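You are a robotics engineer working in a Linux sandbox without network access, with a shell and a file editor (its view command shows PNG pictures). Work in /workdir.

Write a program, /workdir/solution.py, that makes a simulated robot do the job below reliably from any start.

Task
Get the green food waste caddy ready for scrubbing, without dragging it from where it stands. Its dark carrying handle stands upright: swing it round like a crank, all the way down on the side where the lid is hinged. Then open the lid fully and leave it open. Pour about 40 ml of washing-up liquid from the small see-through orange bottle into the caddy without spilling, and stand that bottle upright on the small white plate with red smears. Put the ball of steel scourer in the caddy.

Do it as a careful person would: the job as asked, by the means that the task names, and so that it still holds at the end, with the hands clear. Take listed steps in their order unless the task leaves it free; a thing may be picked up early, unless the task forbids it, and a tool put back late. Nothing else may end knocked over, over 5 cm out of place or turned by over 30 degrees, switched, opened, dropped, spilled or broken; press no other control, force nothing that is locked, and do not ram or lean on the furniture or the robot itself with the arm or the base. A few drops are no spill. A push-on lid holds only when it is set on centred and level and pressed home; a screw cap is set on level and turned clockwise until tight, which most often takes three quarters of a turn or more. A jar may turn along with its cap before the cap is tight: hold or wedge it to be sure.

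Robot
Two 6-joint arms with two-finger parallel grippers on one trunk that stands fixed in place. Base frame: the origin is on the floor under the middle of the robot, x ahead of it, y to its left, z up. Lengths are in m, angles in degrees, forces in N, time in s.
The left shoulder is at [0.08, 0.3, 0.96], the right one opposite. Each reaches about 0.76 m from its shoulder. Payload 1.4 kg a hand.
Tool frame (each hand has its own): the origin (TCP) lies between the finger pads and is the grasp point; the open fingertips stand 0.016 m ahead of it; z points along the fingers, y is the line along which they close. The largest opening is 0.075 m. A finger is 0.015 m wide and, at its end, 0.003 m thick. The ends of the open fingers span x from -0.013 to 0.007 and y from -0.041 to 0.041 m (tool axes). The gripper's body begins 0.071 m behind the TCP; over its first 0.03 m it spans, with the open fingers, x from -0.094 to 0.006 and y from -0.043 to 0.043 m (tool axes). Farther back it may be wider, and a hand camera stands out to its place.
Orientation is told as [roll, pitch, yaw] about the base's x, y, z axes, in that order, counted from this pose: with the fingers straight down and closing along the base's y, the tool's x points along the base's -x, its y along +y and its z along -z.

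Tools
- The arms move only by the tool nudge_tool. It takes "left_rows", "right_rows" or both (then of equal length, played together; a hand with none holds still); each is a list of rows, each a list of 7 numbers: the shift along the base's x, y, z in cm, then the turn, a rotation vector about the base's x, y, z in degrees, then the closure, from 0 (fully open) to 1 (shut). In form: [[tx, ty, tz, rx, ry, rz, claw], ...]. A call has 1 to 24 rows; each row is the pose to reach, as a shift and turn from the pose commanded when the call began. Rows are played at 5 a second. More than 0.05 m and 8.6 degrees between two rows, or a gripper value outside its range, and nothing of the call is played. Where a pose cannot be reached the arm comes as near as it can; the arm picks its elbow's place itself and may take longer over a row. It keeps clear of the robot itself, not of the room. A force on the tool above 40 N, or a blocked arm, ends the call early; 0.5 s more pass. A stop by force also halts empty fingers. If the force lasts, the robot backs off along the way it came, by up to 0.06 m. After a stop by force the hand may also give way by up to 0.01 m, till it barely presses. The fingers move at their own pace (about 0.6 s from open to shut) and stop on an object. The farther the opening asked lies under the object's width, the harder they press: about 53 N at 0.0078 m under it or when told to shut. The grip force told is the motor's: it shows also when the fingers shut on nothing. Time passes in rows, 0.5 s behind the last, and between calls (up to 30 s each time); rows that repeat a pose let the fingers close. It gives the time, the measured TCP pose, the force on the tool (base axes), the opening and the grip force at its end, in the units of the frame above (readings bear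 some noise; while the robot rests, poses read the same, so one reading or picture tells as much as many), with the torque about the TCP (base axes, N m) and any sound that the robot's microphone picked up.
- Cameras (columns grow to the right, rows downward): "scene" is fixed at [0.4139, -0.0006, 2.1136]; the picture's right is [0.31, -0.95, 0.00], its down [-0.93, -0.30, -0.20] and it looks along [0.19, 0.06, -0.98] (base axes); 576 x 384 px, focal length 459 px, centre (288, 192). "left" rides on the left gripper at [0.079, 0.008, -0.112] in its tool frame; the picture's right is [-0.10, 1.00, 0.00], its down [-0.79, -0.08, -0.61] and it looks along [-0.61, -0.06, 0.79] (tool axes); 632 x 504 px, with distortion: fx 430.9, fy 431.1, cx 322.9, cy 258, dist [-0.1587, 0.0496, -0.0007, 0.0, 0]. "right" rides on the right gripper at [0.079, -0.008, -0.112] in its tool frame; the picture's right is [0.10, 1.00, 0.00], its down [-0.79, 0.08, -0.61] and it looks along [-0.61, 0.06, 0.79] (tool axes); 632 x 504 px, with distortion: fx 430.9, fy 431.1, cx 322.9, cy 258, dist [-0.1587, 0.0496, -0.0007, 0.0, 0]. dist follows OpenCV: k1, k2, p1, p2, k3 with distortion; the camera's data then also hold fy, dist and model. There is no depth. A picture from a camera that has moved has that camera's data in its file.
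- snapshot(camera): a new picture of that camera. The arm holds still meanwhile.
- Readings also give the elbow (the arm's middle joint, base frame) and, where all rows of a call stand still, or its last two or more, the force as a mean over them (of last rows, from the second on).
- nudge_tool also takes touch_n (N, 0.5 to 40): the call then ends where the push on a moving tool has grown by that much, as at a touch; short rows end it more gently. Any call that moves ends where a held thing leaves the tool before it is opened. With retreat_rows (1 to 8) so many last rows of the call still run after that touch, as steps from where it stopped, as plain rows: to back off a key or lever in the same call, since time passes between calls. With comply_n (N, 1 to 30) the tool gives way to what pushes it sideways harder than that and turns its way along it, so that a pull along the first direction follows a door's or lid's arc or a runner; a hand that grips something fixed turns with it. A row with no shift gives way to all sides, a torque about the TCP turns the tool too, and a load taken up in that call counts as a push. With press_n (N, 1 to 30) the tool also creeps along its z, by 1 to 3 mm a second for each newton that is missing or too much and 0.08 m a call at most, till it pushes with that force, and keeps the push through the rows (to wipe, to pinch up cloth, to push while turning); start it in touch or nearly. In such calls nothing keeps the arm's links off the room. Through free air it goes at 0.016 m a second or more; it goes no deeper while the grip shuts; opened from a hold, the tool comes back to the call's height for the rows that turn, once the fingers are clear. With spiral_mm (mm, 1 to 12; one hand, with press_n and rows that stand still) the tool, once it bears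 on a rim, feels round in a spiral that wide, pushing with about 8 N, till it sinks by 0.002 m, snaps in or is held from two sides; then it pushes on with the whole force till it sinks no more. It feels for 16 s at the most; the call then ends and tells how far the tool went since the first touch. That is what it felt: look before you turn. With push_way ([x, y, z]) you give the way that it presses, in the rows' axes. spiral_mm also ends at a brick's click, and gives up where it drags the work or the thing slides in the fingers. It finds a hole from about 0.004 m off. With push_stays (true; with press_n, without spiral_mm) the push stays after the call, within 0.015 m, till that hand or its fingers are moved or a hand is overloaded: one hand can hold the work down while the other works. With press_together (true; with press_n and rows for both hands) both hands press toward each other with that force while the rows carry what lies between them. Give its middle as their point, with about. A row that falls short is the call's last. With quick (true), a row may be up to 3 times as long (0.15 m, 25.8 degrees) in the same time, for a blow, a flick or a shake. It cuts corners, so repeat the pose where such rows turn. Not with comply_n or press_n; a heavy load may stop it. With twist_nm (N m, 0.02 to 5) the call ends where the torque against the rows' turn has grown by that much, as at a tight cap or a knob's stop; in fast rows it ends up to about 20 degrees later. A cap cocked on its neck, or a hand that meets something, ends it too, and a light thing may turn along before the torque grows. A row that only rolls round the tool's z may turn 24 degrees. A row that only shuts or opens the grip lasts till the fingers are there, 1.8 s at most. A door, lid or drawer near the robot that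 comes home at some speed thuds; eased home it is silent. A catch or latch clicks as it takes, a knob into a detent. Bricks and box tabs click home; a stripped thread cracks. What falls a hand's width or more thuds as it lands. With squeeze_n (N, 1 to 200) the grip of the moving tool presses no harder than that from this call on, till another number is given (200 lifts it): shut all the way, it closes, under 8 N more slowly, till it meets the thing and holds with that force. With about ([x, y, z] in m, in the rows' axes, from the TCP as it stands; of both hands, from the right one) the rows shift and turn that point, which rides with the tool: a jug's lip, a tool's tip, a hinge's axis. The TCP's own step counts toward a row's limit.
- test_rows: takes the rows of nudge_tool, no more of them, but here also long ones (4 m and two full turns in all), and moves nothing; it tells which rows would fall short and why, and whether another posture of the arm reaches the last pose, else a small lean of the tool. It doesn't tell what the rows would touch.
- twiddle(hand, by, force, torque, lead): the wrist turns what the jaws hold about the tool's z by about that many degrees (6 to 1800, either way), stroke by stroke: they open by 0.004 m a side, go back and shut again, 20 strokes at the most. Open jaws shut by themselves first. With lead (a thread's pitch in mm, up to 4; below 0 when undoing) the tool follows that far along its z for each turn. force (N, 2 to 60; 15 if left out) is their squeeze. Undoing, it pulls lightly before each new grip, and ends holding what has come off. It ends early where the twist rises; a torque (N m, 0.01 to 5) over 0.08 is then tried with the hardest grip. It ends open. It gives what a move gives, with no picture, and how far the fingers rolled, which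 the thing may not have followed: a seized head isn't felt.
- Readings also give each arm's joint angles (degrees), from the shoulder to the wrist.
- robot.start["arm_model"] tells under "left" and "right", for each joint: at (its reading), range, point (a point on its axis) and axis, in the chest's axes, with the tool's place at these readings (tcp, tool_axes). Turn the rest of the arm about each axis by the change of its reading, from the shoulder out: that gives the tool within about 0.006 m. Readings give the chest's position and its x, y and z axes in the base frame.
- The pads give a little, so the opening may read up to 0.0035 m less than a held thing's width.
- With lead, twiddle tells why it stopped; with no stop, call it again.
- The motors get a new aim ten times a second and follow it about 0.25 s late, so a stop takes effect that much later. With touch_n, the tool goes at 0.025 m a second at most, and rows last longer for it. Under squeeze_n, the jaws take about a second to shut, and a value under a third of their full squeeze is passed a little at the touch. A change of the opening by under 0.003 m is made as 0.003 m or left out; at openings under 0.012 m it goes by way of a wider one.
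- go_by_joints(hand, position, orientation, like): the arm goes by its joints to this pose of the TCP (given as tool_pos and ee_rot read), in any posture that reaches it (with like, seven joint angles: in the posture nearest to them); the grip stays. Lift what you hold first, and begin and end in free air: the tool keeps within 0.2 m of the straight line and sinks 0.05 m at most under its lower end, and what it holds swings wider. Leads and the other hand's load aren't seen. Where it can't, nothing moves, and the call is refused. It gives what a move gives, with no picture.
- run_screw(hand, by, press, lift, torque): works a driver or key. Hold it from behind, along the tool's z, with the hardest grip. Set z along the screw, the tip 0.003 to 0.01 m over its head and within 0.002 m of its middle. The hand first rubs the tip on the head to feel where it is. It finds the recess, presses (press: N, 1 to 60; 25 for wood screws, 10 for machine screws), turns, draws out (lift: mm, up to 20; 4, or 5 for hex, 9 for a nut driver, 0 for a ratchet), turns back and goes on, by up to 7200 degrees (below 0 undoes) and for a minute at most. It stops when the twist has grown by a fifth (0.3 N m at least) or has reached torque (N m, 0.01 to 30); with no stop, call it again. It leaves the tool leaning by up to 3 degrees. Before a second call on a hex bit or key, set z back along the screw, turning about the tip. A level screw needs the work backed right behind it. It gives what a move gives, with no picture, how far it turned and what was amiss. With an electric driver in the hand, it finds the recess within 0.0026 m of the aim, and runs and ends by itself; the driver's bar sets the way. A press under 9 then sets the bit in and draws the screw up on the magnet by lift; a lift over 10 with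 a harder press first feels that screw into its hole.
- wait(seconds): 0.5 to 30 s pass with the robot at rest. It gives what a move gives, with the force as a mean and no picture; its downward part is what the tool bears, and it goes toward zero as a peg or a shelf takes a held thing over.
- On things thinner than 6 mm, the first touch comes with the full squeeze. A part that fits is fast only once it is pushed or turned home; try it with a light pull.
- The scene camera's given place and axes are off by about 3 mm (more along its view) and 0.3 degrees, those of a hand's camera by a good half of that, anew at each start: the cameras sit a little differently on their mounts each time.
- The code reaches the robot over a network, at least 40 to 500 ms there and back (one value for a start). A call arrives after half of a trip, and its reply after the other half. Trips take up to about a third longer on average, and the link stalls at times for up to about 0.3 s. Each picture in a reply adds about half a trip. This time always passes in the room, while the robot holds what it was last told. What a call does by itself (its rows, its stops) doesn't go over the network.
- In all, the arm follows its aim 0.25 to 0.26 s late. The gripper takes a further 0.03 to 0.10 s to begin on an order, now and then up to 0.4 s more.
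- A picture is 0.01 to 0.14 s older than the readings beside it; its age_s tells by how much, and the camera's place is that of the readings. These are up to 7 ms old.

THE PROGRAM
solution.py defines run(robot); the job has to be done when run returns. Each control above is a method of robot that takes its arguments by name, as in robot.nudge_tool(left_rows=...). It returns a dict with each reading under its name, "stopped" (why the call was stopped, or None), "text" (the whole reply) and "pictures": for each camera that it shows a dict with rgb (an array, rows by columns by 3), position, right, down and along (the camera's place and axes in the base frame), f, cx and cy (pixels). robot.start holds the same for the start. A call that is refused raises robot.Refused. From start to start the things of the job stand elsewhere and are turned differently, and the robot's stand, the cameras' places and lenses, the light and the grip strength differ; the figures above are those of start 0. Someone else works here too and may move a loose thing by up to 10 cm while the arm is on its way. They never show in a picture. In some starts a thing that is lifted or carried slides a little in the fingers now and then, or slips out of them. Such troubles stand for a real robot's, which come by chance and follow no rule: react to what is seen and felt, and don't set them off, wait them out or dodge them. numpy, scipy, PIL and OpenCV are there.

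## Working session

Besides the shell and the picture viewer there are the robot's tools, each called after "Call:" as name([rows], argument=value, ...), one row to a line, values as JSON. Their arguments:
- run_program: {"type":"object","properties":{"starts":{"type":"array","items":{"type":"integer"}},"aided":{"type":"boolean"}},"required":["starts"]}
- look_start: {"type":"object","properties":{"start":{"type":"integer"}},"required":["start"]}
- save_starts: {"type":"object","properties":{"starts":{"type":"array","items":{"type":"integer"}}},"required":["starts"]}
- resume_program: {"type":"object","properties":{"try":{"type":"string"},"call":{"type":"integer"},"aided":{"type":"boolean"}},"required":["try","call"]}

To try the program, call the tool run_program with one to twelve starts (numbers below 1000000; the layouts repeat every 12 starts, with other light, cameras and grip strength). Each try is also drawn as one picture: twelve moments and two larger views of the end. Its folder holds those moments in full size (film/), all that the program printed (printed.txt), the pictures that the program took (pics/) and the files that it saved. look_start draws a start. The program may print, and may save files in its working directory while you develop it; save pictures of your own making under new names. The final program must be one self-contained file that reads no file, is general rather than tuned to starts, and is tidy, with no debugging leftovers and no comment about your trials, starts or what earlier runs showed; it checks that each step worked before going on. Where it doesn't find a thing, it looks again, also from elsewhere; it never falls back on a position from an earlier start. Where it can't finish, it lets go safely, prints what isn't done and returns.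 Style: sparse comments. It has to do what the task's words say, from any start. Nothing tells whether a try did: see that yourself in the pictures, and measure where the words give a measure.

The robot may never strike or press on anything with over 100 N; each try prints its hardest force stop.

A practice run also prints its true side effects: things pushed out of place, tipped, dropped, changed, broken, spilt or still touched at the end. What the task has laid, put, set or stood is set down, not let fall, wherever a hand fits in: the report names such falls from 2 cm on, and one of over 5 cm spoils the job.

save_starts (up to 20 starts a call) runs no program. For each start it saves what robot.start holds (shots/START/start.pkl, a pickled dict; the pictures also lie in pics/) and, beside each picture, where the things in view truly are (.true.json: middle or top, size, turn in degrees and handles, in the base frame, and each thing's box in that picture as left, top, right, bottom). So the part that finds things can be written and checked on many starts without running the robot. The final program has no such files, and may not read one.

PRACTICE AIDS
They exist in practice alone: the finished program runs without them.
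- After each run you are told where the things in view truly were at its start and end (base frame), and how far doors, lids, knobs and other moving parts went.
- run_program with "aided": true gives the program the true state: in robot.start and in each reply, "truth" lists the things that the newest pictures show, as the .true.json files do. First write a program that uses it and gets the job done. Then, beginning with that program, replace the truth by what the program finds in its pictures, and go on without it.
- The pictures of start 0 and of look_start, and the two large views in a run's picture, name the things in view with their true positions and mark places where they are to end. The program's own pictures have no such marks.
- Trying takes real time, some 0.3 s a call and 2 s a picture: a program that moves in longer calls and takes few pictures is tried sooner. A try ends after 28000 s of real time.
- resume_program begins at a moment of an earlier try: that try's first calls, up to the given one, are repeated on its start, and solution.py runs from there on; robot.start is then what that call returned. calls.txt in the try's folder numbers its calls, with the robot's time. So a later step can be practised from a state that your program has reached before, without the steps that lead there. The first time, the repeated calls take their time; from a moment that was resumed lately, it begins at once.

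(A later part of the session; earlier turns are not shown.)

Call:
run_program(starts=[120,121,122,123,124,125,126,127,128,129,130,131])

```text
start 120: the program ran to its end; ended at 306 s after 186 calls; force stops 0; side effects: none; picture: runs/045_start120/film.png
truly, at the start (base frame, m): food waste caddy handle middle [0.691, 0.137, 1.105], turned to 0.0 degrees (shut -94.0, open 94.0); food waste caddy lid middle [0.69, 0.136, 1.065], turned to -0.0 degrees (shut 0.0, open 108.0); washing-up liquid bottle middle [0.638, -0.152, 0.969], turned 17.0 degrees; food waste caddy middle [0.691, 0.137, 0.979], turned -39.0 degrees; side plate middle [0.454, -0.181, 0.91], turned 5.0 degrees; steel scourer middle [0.516, 0.335, 0.912], turned 87.0 degrees; right pan cupboard door middle [0.402, 0.116, 0.51], turned to 0.0 degrees (shut 0.0, open 108.0); crumpled paper towel middle [0.751, -0.267, 0.918], its own corners [[0.705, -0.213, 0.9], [0.807, -0.304, 0.892], [0.825, -0.269, 0.9], [0.715, -0.204, 0.902]], 55% lying open
truly, at the end (base frame, m): food waste caddy handle middle [0.739, 0.194, 1.025], turned to -94.0 degrees (shut -94.0, open 94.0); food waste caddy lid middle [0.753, 0.212, 1.126], turned to 108.0 degrees (shut 0.0, open 108.0); washing-up liquid bottle middle [0.449, -0.178, 0.976], turned -42.0 degrees; food waste caddy middle [0.691, 0.137, 0.979], turned -39.0 degrees; side plate middle [0.454, -0.181, 0.91], turned 5.0 degrees; steel scourer middle [0.71, 0.149, 0.916], turned 113.0 degrees
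truly, parts that move: food waste caddy handle turns from -94 (shut) to 94 (open) degrees: 0 at the start, -94 to 0 on the way, -94 at the end; food waste caddy lid turns from 0 (shut) to 108 (open) degrees: -0 at the start, -0 to 108 on the way, 108 at the end; right pan cupboard door turns from 0 (shut) to 108 (open) degrees: 0 at the start, 0 to 0 on the way, 0 at the end; soap pump slides from 0 (shut) to 9 (open) mm: -0 at the start, -0 to -0 on the way, -0 at the end
About 40 ml poured.

start 121: the program ran to its end; ended at 298 s after 186 calls; force stops 0; side effects: none; picture: runs/045_start121/film.png
truly, at the start (base frame, m): food waste caddy handle middle [0.526, 0.021, 1.105], turned to 0.0 degrees (shut -94.0, open 94.0); food waste caddy lid middle [0.527, 0.022, 1.065], turned to -0.0 degrees (shut 0.0, open 108.0); washing-up liquid bottle middle [0.65, -0.192, 0.969], turned -81.0 degrees; food waste caddy middle [0.527, 0.021, 0.979], turned 163.0 degrees; side plate middle [0.467, -0.234, 0.91], turned 4.0 degrees; steel scourer middle [0.511, 0.192, 0.912], turned -163.0 degrees; left pan cupboard door middle [0.402, 0.484, 0.51], turned to 0.0 degrees (shut 0.0, open 108.0); crumpled paper towel middle [0.751, -0.317, 0.918], its own corners [[0.705, -0.263, 0.9], [0.807, -0.354, 0.892], [0.825, -0.319, 0.9], [0.715, -0.254, 0.902]], 55% lying open
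truly, at the end (base frame, m): food waste caddy handle middle [0.504, -0.049, 1.025], turned to -94.0 degrees (shut -94.0, open 94.0); food waste caddy lid middle [0.497, -0.071, 1.126], turned to 108.0 degrees (shut 0.0, open 108.0); washing-up liquid bottle middle [0.466, -0.231, 0.976], turned -129.0 degrees; food waste caddy middle [0.528, 0.021, 0.979], turned 162.0 degrees; side plate middle [0.467, -0.234, 0.91], turned 4.0 degrees; steel scourer middle [0.547, 0.012, 0.916], turned -155.0 degrees
truly, parts that move: food waste caddy handle turns from -94 (shut) to 94 (open) degrees: 0 at the start, -94 to 0 on the way, -94 at the end; food waste caddy lid turns from 0 (shut) to 108 (open) degrees: -0 at the start, -0 to 108 on the way, 108 at the end; left pan cupboard door turns from 0 (shut) to 108 (open) degrees: 0 at the start, 0 to 0 on the way, 0 at the end; soap pump slides from 0 (shut) to 9 (open) mm: -0 at the start, -0 to -0 on the way, -0 at the end
About 39 ml poured.

start 122: the program ran to its end; ended at 468 s after 323 calls; force stops 0; side effects: none; picture: runs/045_start122/film.png
truly, at the start (base frame, m): food waste caddy handle middle [0.678, 0.026, 1.105], turned to 0.0 degrees (shut -94.0, open 94.0); food waste caddy lid middle [0.679, 0.026, 1.065], turned to -0.0 degrees (shut 0.0, open 108.0); washing-up liquid bottle middle [0.657, -0.205, 0.969], turned -58.0 degrees; food waste caddy middle [0.678, 0.025, 0.979], turned 119.0 degrees; side plate middle [0.459, -0.243, 0.91], turned 15.0 degrees; steel scourer middle [0.524, 0.172, 0.912], turned -121.0 degrees; left pan cupboard door middle [0.402, 0.484, 0.51], turned to 0.0 degrees (shut 0.0, open 108.0)
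truly, at the end (base frame, m): food waste caddy handle middle [0.612, -0.012, 1.025], turned to -94.0 degrees (shut -94.0, open 94.0); food waste caddy lid middle [0.591, -0.023, 1.126], turned to 108.0 degrees (shut 0.0, open 108.0); washing-up liquid bottle middle [0.448, -0.241, 0.976], turned -111.0 degrees; food waste caddy middle [0.679, 0.021, 0.979], turned 117.0 degrees; side plate middle [0.459, -0.243, 0.91], turned 15.0 degrees; steel scourer middle [0.668, -0.008, 0.916], turned -40.0 degrees
truly, parts that move: food waste caddy handle turns from -94 (shut) to 94 (open) degrees: 0 at the start, -94 to 0 on the way, -94 at the end; food waste caddy lid turns from 0 (shut) to 108 (open) degrees: -0 at the start, -0 to 108 on the way, 108 at the end; left pan cupboard door turns from 0 (shut) to 108 (open) degrees: 0 at the start, 0 to 0 on the way, 0 at the end; soap pump slides from 0 (shut) to 9 (open) mm: -0 at the start, -0 to -0 on the way, -0 at the end
Trouble: a move was stopped: stopped in row 4 (left hand): the held thing left the tool; the commanded pose is now the measured one
Trouble: the scourer is not to be seen
Trouble: the scourer is not to be seen
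Trouble: the scourer is not to be seen
Trouble: the scourer is not to be seen
Trouble: the scourer is not to be seen
Trouble: the scourer is not to be seen
Trouble: the scourer is not to be seen
Not done: the scourer is not in the caddy
About 38 ml poured.

start 123: the program ran to its end; ended at 239 s after 158 calls; force stops 0; side effects: none; picture: runs/045_start123/film.png
truly, at the start (base frame, m): food waste caddy handle middle [0.544, 0.056, 1.105], turned to 0.0 degrees (shut -94.0, open 94.0); food waste caddy lid middle [0.545, 0.055, 1.065], turned to -0.0 degrees (shut 0.0, open 108.0); washing-up liquid bottle middle [0.659, -0.207, 0.969], turned 159.0 degrees; food waste caddy middle [0.544, 0.055, 0.979], turned 105.0 degrees; side plate middle [0.456, -0.239, 0.91], turned 165.0 degrees; steel scourer middle [0.569, 0.271, 0.912], turned -96.0 degrees; left pan cupboard door middle [0.402, 0.484, 0.51], turned to 0.0 degrees (shut 0.0, open 108.0)
truly, at the end (base frame, m): food waste caddy handle middle [0.472, 0.035, 1.025], turned to -94.0 degrees (shut -94.0, open 94.0); food waste caddy lid middle [0.45, 0.029, 1.126], turned to 108.0 degrees (shut 0.0, open 108.0); washing-up liquid bottle middle [0.469, -0.236, 0.976], turned 116.0 degrees; food waste caddy middle [0.544, 0.053, 0.979], turned 104.0 degrees; side plate middle [0.456, -0.239, 0.91], turned 165.0 degrees; steel scourer middle [0.55, 0.02, 0.916], turned -176.0 degrees
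truly, parts that move: food waste caddy handle turns from -94 (shut) to 94 (open) degrees: 0 at the start, -94 to 0 on the way, -94 at the end; food waste caddy lid turns from 0 (shut) to 108 (open) degrees: -0 at the start, -0 to 108 on the way, 108 at the end; left pan cupboard door turns from 0 (shut) to 108 (open) degrees: 0 at the start, 0 to 0 on the way, 0 at the end; soap pump slides from 0 (shut) to 9 (open) mm: -0 at the start, -0 to -0 on the way, -0 at the end; hot tap turns from 0 (shut) to 90 (open) degrees: 0 at the start, 0 to 0 on the way, 0 at the end
About 38 ml poured.

start 124: the program ran to its end; ended at 261 s after 171 calls; force stops 0; side effects: none; picture: runs/045_start124/film.png
truly, at the start (base frame, m): food waste caddy handle middle [0.597, -0.001, 1.105], turned to 0.0 degrees (shut -94.0, open 94.0); food waste caddy lid middle [0.596, 0.001, 1.065], turned to -0.0 degrees (shut 0.0, open 108.0); washing-up liquid bottle middle [0.643, -0.289, 0.969], turned -4.0 degrees; food waste caddy middle [0.597, 0.0, 0.979], turned -118.0 degrees; side plate middle [0.448, -0.252, 0.91], turned 177.0 degrees; steel scourer middle [0.501, 0.257, 0.912], turned 18.0 degrees; left pan cupboard door middle [0.402, 0.484, 0.51], turned to 0.0 degrees (shut 0.0, open 108.0)
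truly, at the end (base frame, m): food waste caddy handle middle [0.662, -0.036, 1.025], turned to -94.0 degrees (shut -94.0, open 94.0); food waste caddy lid middle [0.682, -0.047, 1.126], turned to 108.0 degrees (shut 0.0, open 108.0); washing-up liquid bottle middle [0.444, -0.25, 0.976], turned -28.0 degrees; food waste caddy middle [0.597, 0.001, 0.979], turned -119.0 degrees; side plate middle [0.448, -0.252, 0.91], turned 177.0 degrees; steel scourer middle [0.575, -0.017, 0.916], turned -154.0 degrees
truly, parts that move: food waste caddy handle turns from -94 (shut) to 94 (open) degrees: 0 at the start, -94 to 0 on the way, -94 at the end; food waste caddy lid turns from 0 (shut) to 108 (open) degrees: -0 at the start, -0 to 108 on the way, 108 at the end; left pan cupboard door turns from 0 (shut) to 108 (open) degrees: 0 at the start, 0 to 0 on the way, 0 at the end; soap pump slides from 0 (shut) to 9 (open) mm: -0 at the start, -0 to -0 on the way, -0 at the end
About 40 ml poured.

start 125: the program ran to its end; ended at 252 s after 182 calls; force stops 0; side effects: none; picture: runs/045_start125/film.png
truly, at the start (base frame, m): food waste caddy handle middle [0.515, 0.024, 1.105], turned to 0.0 degrees (shut -94.0, open 94.0); food waste caddy lid middle [0.516, 0.025, 1.065], turned to -0.0 degrees (shut 0.0, open 108.0); washing-up liquid bottle middle [0.588, -0.332, 0.969], turned 103.0 degrees; food waste caddy middle [0.516, 0.024, 0.979], turned 177.0 degrees; side plate middle [0.43, -0.3, 0.91], turned -90.0 degrees; steel scourer middle [0.395, 0.235, 0.912], turned 93.0 degrees
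truly, at the end (base frame, m): food waste caddy handle middle [0.511, -0.049, 1.025], turned to -94.0 degrees (shut -94.0, open 94.0); food waste caddy lid middle [0.51, -0.072, 1.126], turned to 108.0 degrees (shut 0.0, open 108.0); washing-up liquid bottle middle [0.435, -0.3, 0.976], turned 75.0 degrees; food waste caddy middle [0.516, 0.025, 0.979], turned 176.0 degrees; side plate middle [0.43, -0.3, 0.91], turned -90.0 degrees; steel scourer middle [0.512, 0.024, 0.916], turned 47.0 degrees
truly, parts that move: food waste caddy handle turns from -94 (shut) to 94 (open) degrees: 0 at the start, -94 to 0 on the way, -94 at the end; food waste caddy lid turns from 0 (shut) to 108 (open) degrees: -0 at the start, -0 to 108 on the way, 108 at the end; soap pump slides from 0 (shut) to 9 (open) mm: -0 at the start, -0 to -0 on the way, -0 at the end
About 40 ml poured.

start 126: the program ran to its end; ended at 283 s after 195 calls; force stops 0; side effects: none; picture: runs/045_start126/film.png
truly, at the start (base frame, m): food waste caddy handle middle [0.634, -0.008, 1.105], turned to 0.0 degrees (shut -94.0, open 94.0); food waste caddy lid middle [0.633, -0.009, 1.065], turned to -0.0 degrees (shut 0.0, open 108.0); washing-up liquid bottle middle [0.814, -0.249, 0.969], turned 101.0 degrees; food waste caddy middle [0.634, -0.008, 0.979], turned -54.0 degrees; side plate middle [0.597, -0.284, 0.91], turned -103.0 degrees; steel scourer middle [0.584, 0.192, 0.912], turned 19.0 degrees; left pan cupboard door middle [0.552, 0.434, 0.51], turned to 0.0 degrees (shut 0.0, open 108.0)
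truly, at the end (base frame, m): food waste caddy handle middle [0.695, 0.035, 1.025], turned to -94.0 degrees (shut -94.0, open 94.0); food waste caddy lid middle [0.713, 0.049, 1.126], turned to 108.0 degrees (shut 0.0, open 108.0); washing-up liquid bottle middle [0.61, -0.284, 0.976], turned 103.0 degrees; food waste caddy middle [0.634, -0.008, 0.979], turned -55.0 degrees; side plate middle [0.598, -0.283, 0.91], turned -104.0 degrees; steel scourer middle [0.633, -0.027, 0.916], turned 66.0 degrees
truly, parts that move: food waste caddy handle turns from -94 (shut) to 94 (open) degrees: 0 at the start, -94 to 0 on the way, -94 at the end; food waste caddy lid turns from 0 (shut) to 108 (open) degrees: -0 at the start, -0 to 108 on the way, 108 at the end; left pan cupboard door turns from 0 (shut) to 108 (open) degrees: 0 at the start, 0 to 0 on the way, 0 at the end; soap pump slides from 0 (shut) to 9 (open) mm: -0 at the start, -0 to -0 on the way, -0 at the end; right pan cupboard door turns from 0 (shut) to 108 (open) degrees: 0 at the start, 0 to 0 on the way, 0 at the end
About 40 ml poured.

start 127: the program ran to its end; ended at 246 s after 174 calls; force stops 0; side effects: none; picture: runs/045_start127/film.png
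truly, at the start (base frame, m): food waste caddy handle middle [0.629, 0.091, 1.105], turned to 0.0 degrees (shut -94.0, open 94.0); food waste caddy lid middle [0.63, 0.09, 1.065], turned to -0.0 degrees (shut 0.0, open 108.0); washing-up liquid bottle middle [0.603, -0.241, 0.969], turned -4.0 degrees; food waste caddy middle [0.629, 0.09, 0.979], turned 72.0 degrees; side plate middle [0.418, -0.187, 0.91], turned 166.0 degrees; steel scourer middle [0.544, 0.264, 0.912], turned 82.0 degrees
truly, at the end (base frame, m): food waste caddy handle middle [0.56, 0.117, 1.025], turned to -94.0 degrees (shut -94.0, open 94.0); food waste caddy lid middle [0.538, 0.123, 1.126], turned to 108.0 degrees (shut 0.0, open 108.0); washing-up liquid bottle middle [0.421, -0.183, 0.976], turned -26.0 degrees; food waste caddy middle [0.63, 0.092, 0.979], turned 71.0 degrees; side plate middle [0.418, -0.187, 0.91], turned 166.0 degrees; steel scourer middle [0.655, 0.1, 0.916], turned 85.0 degrees
truly, parts that move: food waste caddy handle turns from -94 (shut) to 94 (open) degrees: 0 at the start, -94 to 0 on the way, -94 at the end; food waste caddy lid turns from 0 (shut) to 108 (open) degrees: -0 at the start, -0 to 108 on the way, 108 at the end; soap pump slides from 0 (shut) to 9 (open) mm: -0 at the start, -0 to -0 on the way, -0 at the end; hot tap turns from 0 (shut) to 90 (open) degrees: 0 at the start, 0 to 0 on the way, 0 at the end
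About 42 ml poured.

start 128: the program ran to its end; ended at 357 s after 188 calls; force stops 0; side effects: none; picture: runs/045_start128/film.png
truly, at the start (base frame, m): food waste caddy handle middle [0.561, 0.049, 1.105], turned to 0.0 degrees (shut -94.0, open 94.0); food waste caddy lid middle [0.561, 0.048, 1.065], turned to -0.0 degrees (shut 0.0, open 108.0); washing-up liquid bottle middle [0.737, -0.237, 0.969], turned 89.0 degrees; food waste caddy middle [0.56, 0.049, 0.979], turned 29.0 degrees; side plate middle [0.539, -0.237, 0.91], turned -3.0 degrees; steel scourer middle [0.486, 0.272, 0.912], turned 178.0 degrees; carafe middle [0.628, 0.215, 0.644], turned -90.0 degrees; left pan cupboard door middle [0.502, 0.484, 0.51], turned to 0.0 degrees (shut 0.0, open 108.0)
truly, at the end (base frame, m): food waste caddy handle middle [0.525, 0.114, 1.025], turned to -94.0 degrees (shut -94.0, open 94.0); food waste caddy lid middle [0.514, 0.134, 1.126], turned to 108.0 degrees (shut 0.0, open 108.0); washing-up liquid bottle middle [0.541, -0.238, 0.976], turned 40.0 degrees; food waste caddy middle [0.56, 0.048, 0.979], turned 28.0 degrees; side plate middle [0.539, -0.237, 0.91], turned -3.0 degrees; steel scourer middle [0.595, 0.049, 0.916], turned 32.0 degrees
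truly, parts that move: food waste caddy handle turns from -94 (shut) to 94 (open) degrees: 0 at the start, -94 to 0 on the way, -94 at the end; food waste caddy lid turns from 0 (shut) to 108 (open) degrees: -0 at the start, -0 to 108 on the way, 108 at the end; left pan cupboard door turns from 0 (shut) to 108 (open) degrees: 0 at the start, 0 to 0 on the way, 0 at the end; soap pump slides from 0 (shut) to 9 (open) mm: -0 at the start, -0 to -0 on the way, -0 at the end
About 39 ml poured.

start 129: the program ran to its end; ended at 239 s after 166 calls; force stops 0; side effects: none; picture: runs/045_start129/film.png
truly, at the start (base frame, m): food waste caddy handle middle [0.506, -0.014, 1.105], turned to 0.0 degrees (shut -94.0, open 94.0); food waste caddy lid middle [0.508, -0.013, 1.065], turned to -0.0 degrees (shut 0.0, open 108.0); washing-up liquid bottle middle [0.661, -0.263, 0.969], turned 88.0 degrees; side plate middle [0.489, -0.278, 0.91], turned -173.0 degrees; steel scourer middle [0.539, 0.193, 0.912], turned -52.0 degrees; left pan cupboard door middle [0.402, 0.434, 0.51], turned to 0.0 degrees (shut 0.0, open 108.0); crumpled paper towel middle [0.751, -0.367, 0.918], its own corners [[0.705, -0.313, 0.9], [0.807, -0.404, 0.892], [0.825, -0.369, 0.9], [0.715, -0.304, 0.902]], 55% lying open
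truly, at the end (base frame, m): food waste caddy handle middle [0.477, -0.08, 1.025], turned to -94.0 degrees (shut -94.0, open 94.0); food waste caddy lid middle [0.471, -0.102, 1.126], turned to 108.0 degrees (shut 0.0, open 108.0); washing-up liquid bottle middle [0.499, -0.277, 0.976], turned 39.0 degrees; food waste caddy middle [0.5, -0.009, 0.979], turned 163.0 degrees; side plate middle [0.489, -0.278, 0.91], turned -173.0 degrees; steel scourer middle [0.518, 0.003, 0.916], turned -123.0 degrees
truly, parts that move: food waste caddy handle turns from -94 (shut) to 94 (open) degrees: 0 at the start, -94 to 0 on the way, -94 at the end; food waste caddy lid turns from 0 (shut) to 108 (open) degrees: -0 at the start, -0 to 108 on the way, 108 at the end; left pan cupboard door turns from 0 (shut) to 108 (open) degrees: 0 at the start, 0 to 0 on the way, 0 at the end; soap pump slides from 0 (shut) to 9 (open) mm: -0 at the start, -0 to -0 on the way, -0 at the end; hot tap turns from 0 (shut) to 90 (open) degrees: 0 at the start, 0 to 0 on the way, 0 at the end
About 40 ml poured.

start 130: the program ran to its end; ended at 223 s after 166 calls; force stops 0; side effects: none; picture: runs/045_start130/film.png
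truly, at the start (base frame, m): food waste caddy handle middle [0.504, 0.094, 1.105], turned to 0.0 degrees (shut -94.0, open 94.0); food waste caddy lid middle [0.505, 0.095, 1.065], turned to -0.0 degrees (shut 0.0, open 108.0); washing-up liquid bottle middle [0.599, -0.195, 0.969], turned 159.0 degrees; food waste caddy middle [0.505, 0.094, 0.979], turned 163.0 degrees; side plate middle [0.43, -0.2, 0.91], turned -90.0 degrees; steel scourer middle [0.48, 0.323, 0.912], turned 57.0 degrees
truly, at the end (base frame, m): food waste caddy handle middle [0.483, 0.023, 1.025], turned to -94.0 degrees (shut -94.0, open 94.0); food waste caddy lid middle [0.477, 0.0, 1.126], turned to 108.0 degrees (shut 0.0, open 108.0); washing-up liquid bottle middle [0.435, -0.196, 0.976], turned 113.0 degrees; food waste caddy middle [0.503, 0.095, 0.979], turned 165.0 degrees; side plate middle [0.43, -0.2, 0.91], turned -90.0 degrees; steel scourer middle [0.51, 0.081, 0.916], turned 53.0 degrees
truly, parts that move: food waste caddy handle turns from -94 (shut) to 94 (open) degrees: 0 at the start, -94 to 0 on the way, -94 at the end; food waste caddy lid turns from 0 (shut) to 108 (open) degrees: -0 at the start, -0 to 108 on the way, 108 at the end; soap pump slides from 0 (shut) to 9 (open) mm: -0 at the start, -0 to -0 on the way, -0 at the end
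About 39 ml poured.

start 131: the program ran to its end; ended at 435 s after 255 calls; force stops 0; side effects: scourer on the floor; picture: runs/045_start131/film.png
truly, at the start (base frame, m): food waste caddy handle middle [0.513, 0.016, 1.105], turned to 0.0 degrees (shut -94.0, open 94.0); food waste caddy lid middle [0.512, 0.015, 1.065], turned to -0.0 degrees (shut 0.0, open 108.0); washing-up liquid bottle middle [0.587, -0.231, 0.969], turned -161.0 degrees; food waste caddy middle [0.512, 0.016, 0.979], turned -6.0 degrees; side plate middle [0.419, -0.277, 0.91], turned 176.0 degrees; steel scourer middle [0.492, 0.201, 0.912], turned 137.0 degrees
truly, at the end (base frame, m): food waste caddy handle middle [0.519, 0.089, 1.025], turned to -94.0 degrees (shut -94.0, open 94.0); food waste caddy lid middle [0.519, 0.112, 1.126], turned to 108.0 degrees (shut 0.0, open 108.0); washing-up liquid bottle middle [0.426, -0.275, 0.976], turned -128.0 degrees; food waste caddy middle [0.515, 0.014, 0.979], turned -3.0 degrees; side plate middle [0.419, -0.277, 0.91], turned 176.0 degrees
truly, parts that move: food waste caddy handle turns from -94 (shut) to 94 (open) degrees: 0 at the start, -94 to 0 on the way, -94 at the end; food waste caddy lid turns from 0 (shut) to 108 (open) degrees: -0 at the start, -0 to 108 on the way, 108 at the end; soap pump slides from 0 (shut) to 9 (open) mm: -0 at the start, -0 to -0 on the way, -0 at the end
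Trouble: a move was stopped: stopped in row 10 (left hand): the held thing left the tool; the commanded pose is now the measured one
Trouble: the scourer is not to be seen
Trouble: the scourer is not to be seen
Trouble: the scourer is not to be seen
Trouble: the scourer is not to be seen
Trouble: the scourer is not to be seen
Trouble: the scourer is not to be seen
Trouble: the scourer is not to be seen
Not done: the scourer is not in the caddy
About 39 ml poured.
```

```bash
cd /workdir; cat src/g_job.py; cat runs/045_start131/printed.txt; cat runs/045_start131/calls.txt | tail -40
```

```text
# ---------------------------------------------------------------- the job

DOSE, DOSE_SHORT = 40.0, 2.5
DWELL = 4.0
PINCH = 4.5


class Job(Watcher):
    def __init__(self, robot):
        super().__init__(robot)
        self.poured, self.tipped, self.late = 0.0, None, 1.0
        self.bottle_stands, self.scourer_in = False, False

    def swing_handle(self):
        world = self.world
        for end in (0,) if world.handle < -40 else (90, 55):
            plan = cheapest(fork_plan(world, hand, end) for hand in SIDE)
            if plan.lack < 1:
                break
        hand, poses = plan.hand, usable(plan, "swing the handle").poses()
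        self.grip(hand, FORK)
        self.approach(hand, poses[0])
        self.goto(hand, poses[1], within=0.002)
        self.sight_caddy(hand, needed=hand not in self.sighted)
        self.goto(hand, poses[2], within=0.002)
        for k in (4, 6):
            self.move({hand: poses[k - 1:k + 1]}, step=0.012, turn=5)
            world.handle = plan.turns[k] + (10 if plan.turns[k] > 45 else -10)
            self.sight_caddy(hand, handle=10)
            self.settle({hand: poses[k]}, within=0.003, tries=1)
        self.slack[hand][2] = max(self.slack[hand][2], 0)
        self.move({hand: poses[7:9]}, step=0.012, turn=5)
        world.handle = HANDLE_DOWN if end else 0.0
        self.move({hand: poses[9:]}, step=0.015)

    def hook_lid(self, plan):
        world, hand, poses = self.world, plan.hand, plan.poses()
        self.grip(hand, OPEN)
        self.approach(hand, poses[0])
        for pose in (poses[1], (0.35 * poses[1][0] + 0.65 * poses[2][0], poses[2][1]), poses[2]):
            self.goto(hand, pose, step=0.008, point=plan.tip)
            self.sight_caddy(hand, needed=True)
        self.goto(hand, poses[2], point=plan.tip)
        for k in range(3, 13):
            self.ease(hand, poses[k])
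            self.move({hand: [poses[k]]}, step=0.008, turn=4)
            if k != 4:
                self.settle({hand: poses[k]}, point=plan.tip, within=np.interp(k, [3, 7], [0.002, 0.004]), tries=2 if k < 6 else 1)
            if k in (3, 5, 7, 10):
                self.check_lid(hand, plan.lid[k])
        world.lid = LID_OPEN
        self.move({hand: poses[13:]}, step=0.015)

    def pinch_lid(self, plans):
        world = self.world

        def go(k, away=0.0, **options):
            goals = {plan.hand: (plan.p[k] - away * plan.inward, plan.R[k]) for plan in plans}
            self.move({hand: [pose] for hand, pose in goals.items()}, step=0.008, turn=5)
            self.settle(goals, PINCH_TIP, **options)

        for plan in plans:
            self.grip(plan.hand, 0)
            self.approach(plan.hand, plan.poses()[0])
        for k, away in ((1, 0), (2, 0.004)):
            go(k, away, within=0.0015)
            for hand in SIDE:
                self.sight_caddy(hand, needed=True)
        go(2, 0.001, within=0.0015)
        try:
            self.push = {plan.hand: PINCH * plan.inward for plan in plans}
            for k in range(2, 9):
                go(k, within=0.003, tries=1)
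                if k in (4, 6):
                    self.check_lid(plans[k == 4].hand, plans[0].lid[k])
            world.lid = LID_OPEN
        finally:
            self.push, self.slack = ({hand: np.zeros(n) for hand in SIDE} for n in (3, 6))
            poses = {hand: self.pose(hand) for hand in SIDE}
            self.follow({plan.hand: [(poses[plan.hand][0] - away * plan.inward, poses[plan.hand][1]) for away in (0, 0.035)] for plan in plans}, step=0.008)

    def push_lid(self, plan):
        hand, poses = plan.hand, plan.poses()
        self.grip(hand, 0)
        self.approach(hand, poses[0], lid=3)
        self.goto(hand, poses[1], within=0.003)
        self.move({hand: poses[2:5]}, step=0.006, turn=4)
        self.world.lid = LID_OPEN
        self.move({hand: poses[5:]}, step=0.015)

    def open_lid(self):
        world = self.world
        if world.lid > 45:
            return self.push_lid(usable(cheapest(push_plan(world, hand) for hand in SIDE), "push the lid"))
        hook = cheapest(hook_plan(world, hand) for hand in SIDE)
        if hook.lack > 0.65:
            pinch = pinch_plans(world)
            if max(plan.lack for plan in pinch) < hook.lack:
                return self.pinch_lid([usable(plan, "lift the lid") for plan in pinch])
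        self.hook_lid(usable(hook, "lift the lid"))

    def take_bottle(self, plan):
        world, hand, poses = self.world, plan.hand, usable(plan, "take the bottle").poses()
        self.grip(hand, OPEN)
        if plan.hold.by_neck:
            self.travel(hand, view_plan(world, hand, world.things["bottle"] + 0.06 * UP, 0.2).poses()[0])
            self.sight_bottle(hand)
        self.travel(hand, poses[0])
        for pose in poses[1:4]:
            self.sight_bottle(hand, needed=not plan.hold.by_neck)
            self.goto(hand, pose, step=0.01)
        self.grip(hand, 0, 35)
        if abs(self.gap(hand) - (0.022 if plan.hold.by_neck else 0.066)) > 0.008:
            self.grip(hand, OPEN)
            raise Failed("the fingers missed the bottle")
        self.holds[hand], self.bottle_stands = plan.hold, False
        self.taken_from = world.things.pop("bottle")
        self.goto(hand, poses[4], step=0.008, within=0.004, tries=1)

    def stand_bottle(self, hand, at):
        """Sets the bottle down on the counter at a spot, or on the plate if none is given."""
        world, on_plate = self.world, at is None
        for _ in range(3):
            at = world.things["plate"] + PLATE_WELL if on_plate else at
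            plan = usable(stand_plan(world, hand, self.holds[hand], at), "stand the bottle")
            self.travel(hand, plan.poses()[0])
            self.glance()
            if not on_plate or np.linalg.norm(world.things["plate"] + PLATE_WELL - at) < 0.012:
                break
        if not self.holds[hand].by_neck:
            self.wait(1)
            self.gauge(hand)
        p, R = self.holds[hand].tool(at, spin(plan.x[0] * UP))
        self.goto(hand, (p + 0.035 * UP, R), step=0.01, within=0.003, tries=2)
        self.goto(hand, (p + 0.012 * UP, R), step=0.01, within=0.002)
        for depth in (0.012, 0.018, 0.024, 0.03):
            before = self.pose(hand)[0][2]
            touched = not self.follow({hand: [(p - depth * UP, R)]}, step=0.003, touch_n=5)
            height = self.pose(hand)[0][2]
            if touched and height < p[2] + 0.005 or height > before - 0.001:
                break
        self.grip(hand, OPEN)
        del self.holds[hand]
        world.things["bottle"] = at
        off = self.pose(hand)[0] - plan.p[1]
        self.move({hand: [(q + off, S) for q, S in plan.poses()[2:]]}, step=0.01)
        self.bottle_stands = bool(self.sight_bottle(hand, needed=False))

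    def fetch(self, use):
        """Gives a hand that holds the bottle and is fit for a use; where it must first be set down for one, does that instead."""
        world = self.world
        if not self.holds:
            at = self.locate("bottle")
            grips = {hand: grip_plan(world, hand) for hand in SIDE}
            del world.things["bottle"]
            uses = {hand: use(hand, grips[hand].hold if grips[hand].lack < 1 else USUAL_HOLD) for hand in SIDE}
            world.things["bottle"] = at
            plan = min(grips.values(), key=lambda grip: grip.cost + min(uses[grip.hand].cost, 2) + 9 * (grip.lack > 1))
            self.take_bottle(plan if plan.lack < 1 else cheapest([plan] + [grip_plan(world, hand, True) for hand in SIDE]))
        (hand, hold), = self.holds.items()
        if use(hand, hold).lack < 1:
            return hand
        users = [user for user in SIDE if use(user, USUAL_HOLD).lack < 1]
        self.stand_bottle(hand, free_spot(world, hand, hold, users, self.taken_from))

    def tilt(self, hand, lean=np.eye(3)):
        return angle(lean @ self.pose(hand)[1] @ self.holds[hand].axes[:, 2], UP)

    def tally(self, hand, lean=None):
        """Reads the level, and books what has run out since the bottle was last tipped.

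        That tells how freely it runs, unless the bottle has slid meanwhile: then the level is no surer than the reckoning.
        """
        self.wait(2)
        ml, lean = self.gauge(hand, lean)
        if self.tipped:
            (before, lip, course), self.tipped = self.tipped, None
            offsets = np.arange(-2.5, 8, 0.1)
            if np.linalg.norm(self.holds[hand].lip - lip) > 0.0015:
                self.poured += (before - ml + outflow(before, course)) / 2
            else:
                flows = outflow(before, [(tilt + offsets, seconds) for tilt, seconds in course]) + 0.01 * offsets
                trust = min(outflow(before, course) / 25, 0.6) if self.poured > 3 else 0.9
                self.late += trust * np.interp(before - ml, flows, offsets)
                self.poured += before - ml
        return ml, lean

    def tip(self, hand, tilted, lean, ml, want):
        """Creeps up to the tilt at which a portion runs out and stays till it should have."""
        tilts = np.arange(50, 100, 0.1)
        peak = np.interp(want, outflow(ml, [(tilts, DWELL)]), tilts) - self.late
        asked, course = peak - 7 + self.tilt(hand) - self.tilt(hand, lean), []
        rising = zip(tilted(*np.linspace(self.tilt(hand), asked, 5)[1:]), (0.004, 0.008, 0.01, 0.01))
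        self.move({hand: [(p + lift * UP, R) for (p, R), lift in rising]}, turn=3)
        self.slack[hand][:3] += np.clip(tilted(asked)[0][0] + 0.01 * UP - self.pose(hand)[0], [-0.01, -0.01, 0], 0.02)
        self.tipped = ml, self.holds[hand].lip, course
        for _ in range(14):
            asked += np.clip(0.8 * (peak - self.tilt(hand, lean)), 0, 3)
            began = self.now["time_s"]
            self.move({hand: tilted(asked)}, turn=4)
            course.append((self.tilt(hand, lean) + self.late, self.now["time_s"] - began))
            if outflow(ml, course + [(course[-1][0], 1.2 * course[-1][1])]) > want:
                break
        course.append((course[-1][0], 0.7 * course[-1][1]))

    def pour(self):
        """Pours in portions, and reads the level after each."""
        world = self.world
        hand = self.fetch(lambda hand, hold: pour_plan(world, hand, hold, 52, 84))
        if not hand:
            return
        ml, _ = self.tally(hand)
        first, last, hold = brim_tilt(ml) - 25, brim_tilt(ml + self.poured - DOSE) + 3, self.holds[hand]
        plan = usable(pour_plan(world, hand, hold, first, last), "pour")

        def tilted(*tilts):
            p, R = pour_poses(world, self.holds[hand], plan.x[None], np.minimum(tilts, last + 9), last)
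            return list(zip(p[0], R[0]))

        self.travel(hand, tilted(first)[0])
        self.settle({hand: tilted(first)[0]}, within=0.006, tries=1)
        self.sight_caddy(hand)
        lean = None
        for _ in range(7):
            self.goto(hand, tilted(first)[0], within=0.004, tries=2)
            self.check_caddy()
            ml, lean = self.tally(hand, lean)
            due, slid = DOSE - self.poured, np.linalg.norm(self.holds[hand].lip - hold.lip) > 0.003
            if due < DOSE_SHORT or slid and pour_plan(world, hand, self.holds[hand], first, last, plan.x).cost > plan.cost + 0.25:
                return
            try:
                self.tip(hand, tilted, lean, ml, min(due, max(due * (0.75 if self.poured > 3 else 0.4), 12)))
            finally:
                self.follow({hand: tilted(*np.linspace(max(self.tilt(hand) - 6, first), first, 5))}, turn=4)

    def shelve(self):
        world = self.world
        at = self.locate("plate") + PLATE_WELL
        hand = self.fetch(lambda hand, hold: stand_plan(world, hand, hold, at))
        if hand:
            self.stand_bottle(hand, None)

    def pick_scourer(self):
        world, planned = self.world, self.locate("scourer")
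        plan = usable(cheapest(pick_plan(world, hand, planned + 0.012 * UP) for hand in SIDE), "take the scourer")
        hand, poses = plan.hand, plan.poses()
        self.grip(hand, OPEN)
        self.travel(hand, poses[0])
        for p, R in poses[1:3]:
            if not self.spy("scourer", self.picture(hand), world.things["scourer"], 0.04):
                raise Failed("the scourer is not where it was")
            shift = world.things["scourer"] - planned
            self.goto(hand, (p + shift, R), within=0.002, tries=2)
        self.grip(hand, 0, 15)
        if not self.grasps(hand):
            self.grip(hand, OPEN)
            raise Failed("the fingers missed the scourer")
        self.taken_from, self.scourer_in = world.things.pop("scourer"), False
        self.windows.clear()
        self.move({hand: [(poses[3][0] + shift, R)]})
        return hand

    def put_scourer(self):
        hand = next(filter(self.grasps, SIDE), None) or self.pick_scourer()
        poses = usable(drop_plan(self.world, hand), "reach into the caddy").poses()
        self.travel(hand, poses[0])
        self.check_caddy()
        self.sight_caddy(hand)
        self.move({hand: poses[1:2]}, step=0.01)
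        self.goto(hand, poses[2], step=0.01, within=0.003)
        if not self.grasps(hand):
            raise Failed("the scourer slipped")
        self.grip(hand, OPEN)
        self.scourer_in, self.windows["scourer"] = True, (self.world.origin, 0.22)
        self.move({hand: poses[1::-1]}, step=0.012)

    def undone(self):
        """The steps that the last survey shows to be left, in their order."""
        world, things = self.world, self.world.things
        shelved = self.bottle_stands and np.linalg.norm(things.get("bottle", 9) - things.get("plate", 0)) < 0.04
        steps = [(world.handle > 85, "the handle is not down", self.swing_handle),
                 (world.lid > 100, "the lid is not open", self.open_lid),
                 (self.poured > DOSE - 2 * DOSE_SHORT, "the washing-up liquid is not poured", self.pour),
                 (shelved, "the bottle is not on the plate", self.shelve),
                 (self.scourer_in and "scourer" in self.unseen, "the scourer is not in the caddy", self.put_scourer)]
        return [step[1:] for step in steps if not step[0]]

    def back_off(self):
        self.wait(0.5)
        self.holds = {hand: hold if self.gap(hand) > 0.045 else Hold(-0.13 * hold.axes[:, 2], hold.axes)
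                      for hand, hold in self.holds.items() if self.grasps(hand)}
        self.glance()
        for hand in set(SIDE) - self.parked:
            self.mind_arms()
            p, R = self.pose(hand)
            liked = 0.03 * UP if self.grasps(hand) else -0.06 * R[:, 2]
            self.follow({hand: escape_plan(self.world, hand, p, R, self.balls(hand), liked).poses()}, step=0.01)

    def let_go(self, on_plate):
        """Sets down what is still held, and clears the hands."""
        for hand in filter(self.grasps, SIDE):
            if hand in self.holds:
                self.stand_bottle(hand, None if on_plate else free_spot(self.world, hand, self.holds[hand], SIDE, self.taken_from))
            else:
                poses = pick_plan(self.world, hand, self.taken_from + 0.014 * UP).poses()
                self.travel(hand, poses[3])
                self.goto(hand, poses[2], within=0.003)
                self.grip(hand, OPEN)
                self.move({hand: poses[1::-1]})
        self.park(*SIDE)

    def attempt(self, action, *args):
        try:
            action(*args)
            return True
        except (Failed, self.robot.Refused) as trouble:
            print("Trouble:", trouble)
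            try:
                self.back_off()
            except (Failed, self.robot.Refused):
                pass
            return False

    def release(self):
        return any(self.attempt(self.let_go, on_plate) for on_plate in (False, "plate" in self.world.things, False))

    def work(self):
        """Surveys the things and takes the first step that is left, till none is or one keeps failing, even with a fresh grip."""
        tries, pouring = [], False
        while True:
            seen = pouring or self.attempt(self.survey)
            if seen and not self.undone():
                return
            step = self.undone()[0][1] if seen else self.survey
            tries.append((step, self.poured // 4))
            if tries.count(tries[-1]) > 8:
                return
            worked = seen and self.attempt(step)
            if not worked and tries.count(tries[-1]) in (4, 6):
                self.release()
            pouring = worked and step == self.pour and bool(self.holds)


def run(robot):
    job = Job(robot)
    job.attempt(job.rise)
    job.work()
    if job.undone():
        job.release()
        job.attempt(job.survey)
    for what, _ in job.undone():
        print("Not done:", what)
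    print("About %.0f ml poured." % job.poured)
Trouble: a move was stopped: stopped in row 10 (left hand): the held thing left the tool; the commanded pose is now the measured one
Trouble: the scourer is not to be seen
Trouble: the scourer is not to be seen
Trouble: the scourer is not to be seen
Trouble: the scourer is not to be seen
Trouble: the scourer is not to be seen
Trouble: the scourer is not to be seen
Trouble: the scourer is not to be seen
Not done: the scourer is not in the caddy
About 39 ml poured.
216 371.5 s nudge_tool
217 371.8 s snapshot
218 375.3 s nudge_tool
219 376.7 s wait
220 377.2 s snapshot
221 378.4 s snapshot
222 380.2 s snapshot
223 380.9 s snapshot
224 383.5 s nudge_tool
225 383.8 s snapshot
226 386.1 s nudge_tool
227 389.6 s nudge_tool
228 389.9 s snapshot
229 393.4 s nudge_tool
230 394.9 s wait
231 395.2 s snapshot
232 396.5 s snapshot
233 398.4 s snapshot
234 399.1 s snapshot
235 401.5 s nudge_tool
236 401.9 s snapshot
237 404.2 s nudge_tool
238 407.7 s nudge_tool
239 408.1 s snapshot
240 411.5 s nudge_tool
241 413.0 s wait
242 413.4 s snapshot
243 414.7 s snapshot
244 416.5 s snapshot
245 417.1 s snapshot
246 419.6 s nudge_tool
247 419.9 s snapshot
248 422.3 s nudge_tool
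249 425.7 s nudge_tool
250 426.1 s snapshot
251 429.5 s nudge_tool
252 431.0 s wait
253 431.4 s snapshot
254 432.6 s snapshot
255 434.5 s snapshot
```

```bash
cd /workdir; ls runs/045_start131 runs/045_start131/film runs/045_start131/pics | head -150; cat runs/045_start122/printed.txt
```

```text
runs/045_start131:
calls.txt
film
film.png
pics
printed.txt
solution.py

runs/045_start131/film:
00_0s.png
01_33s.png
02_62s.png
03_96s.png
04_142s.png
05_189s.png
06_269s.png
07_322s.png
08_377s.png
09_397s.png
10_431s.png
11_435s.png

runs/045_start131/pics:
000_left.json
000_left.png
000_right.json
000_right.png
000_scene.json
000_scene.png
002_scene.json
002_scene.png
003_left.json
003_left.png
004_right.json
004_right.png
008_right.json
008_right.png
011_right.json
011_right.png
016_right.json
016_right.png
019_right.json
019_right.png
026_scene.json
026_scene.png
030_right.json
030_right.png
036_right.json
036_right.png
042_right.json
042_right.png
048_right.json
048_right.png
054_right.json
054_right.png
059_right.json
059_right.png
065_right.json
065_right.png
070_right.json
070_right.png
078_scene.json
078_scene.png
082_right.json
082_right.png
086_right.json
086_right.png
091_right.json
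091_right.png
102_right.json
102_right.png
106_right.json
106_right.png
109_scene.json
109_scene.png
111_right.json
111_right.png
120_scene.json
120_scene.png
122_right.json
122_right.png
125_right.json
125_right.png
127_right.json
127_right.png
132_scene.json
132_scene.png
134_right.json
134_right.png
145_scene.json
145_scene.png
147_right.json
147_right.png
156_scene.json
156_scene.png
158_right.json
158_right.png
168_scene.json
168_scene.png
170_right.json
170_right.png
172_scene.json
172_scene.png
174_right.json
174_right.png
183_right.json
183_right.png
185_scene.json
185_scene.png
186_left.json
186_left.png
189_left.json
189_left.png
192_left.json
192_left.png
202_scene.json
202_scene.png
205_scene.json
205_scene.png
206_left.json
206_left.png
207_right.json
207_right.png
209_left.json
209_left.png
212_right.json
212_right.png
216_scene.json
216_scene.png
217_scene.json
217_scene.png
218_left.json
218_left.png
219_right.json
219_right.png
221_left.json
221_left.png
224_right.json
224_right.png
227_scene.json
227_scene.png
228_scene.json
228_scene.png
229_left.json
229_left.png
230_right.json
230_right.png
232_left.json
232_left.png
235_right.json
Trouble: a move was stopped: stopped in row 4 (left hand): the held thing left the tool; the commanded pose is now the measured one
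Trouble: the scourer is not to be seen
Trouble: the scourer is not to be seen
Trouble: the scourer is not to be seen
Trouble: the scourer is not to be seen
Trouble: the scourer is not to be seen
Trouble: the scourer is not to be seen
Trouble: the scourer is not to be seen
Not done: the scourer is not in the caddy
About 38 ml poured.
```

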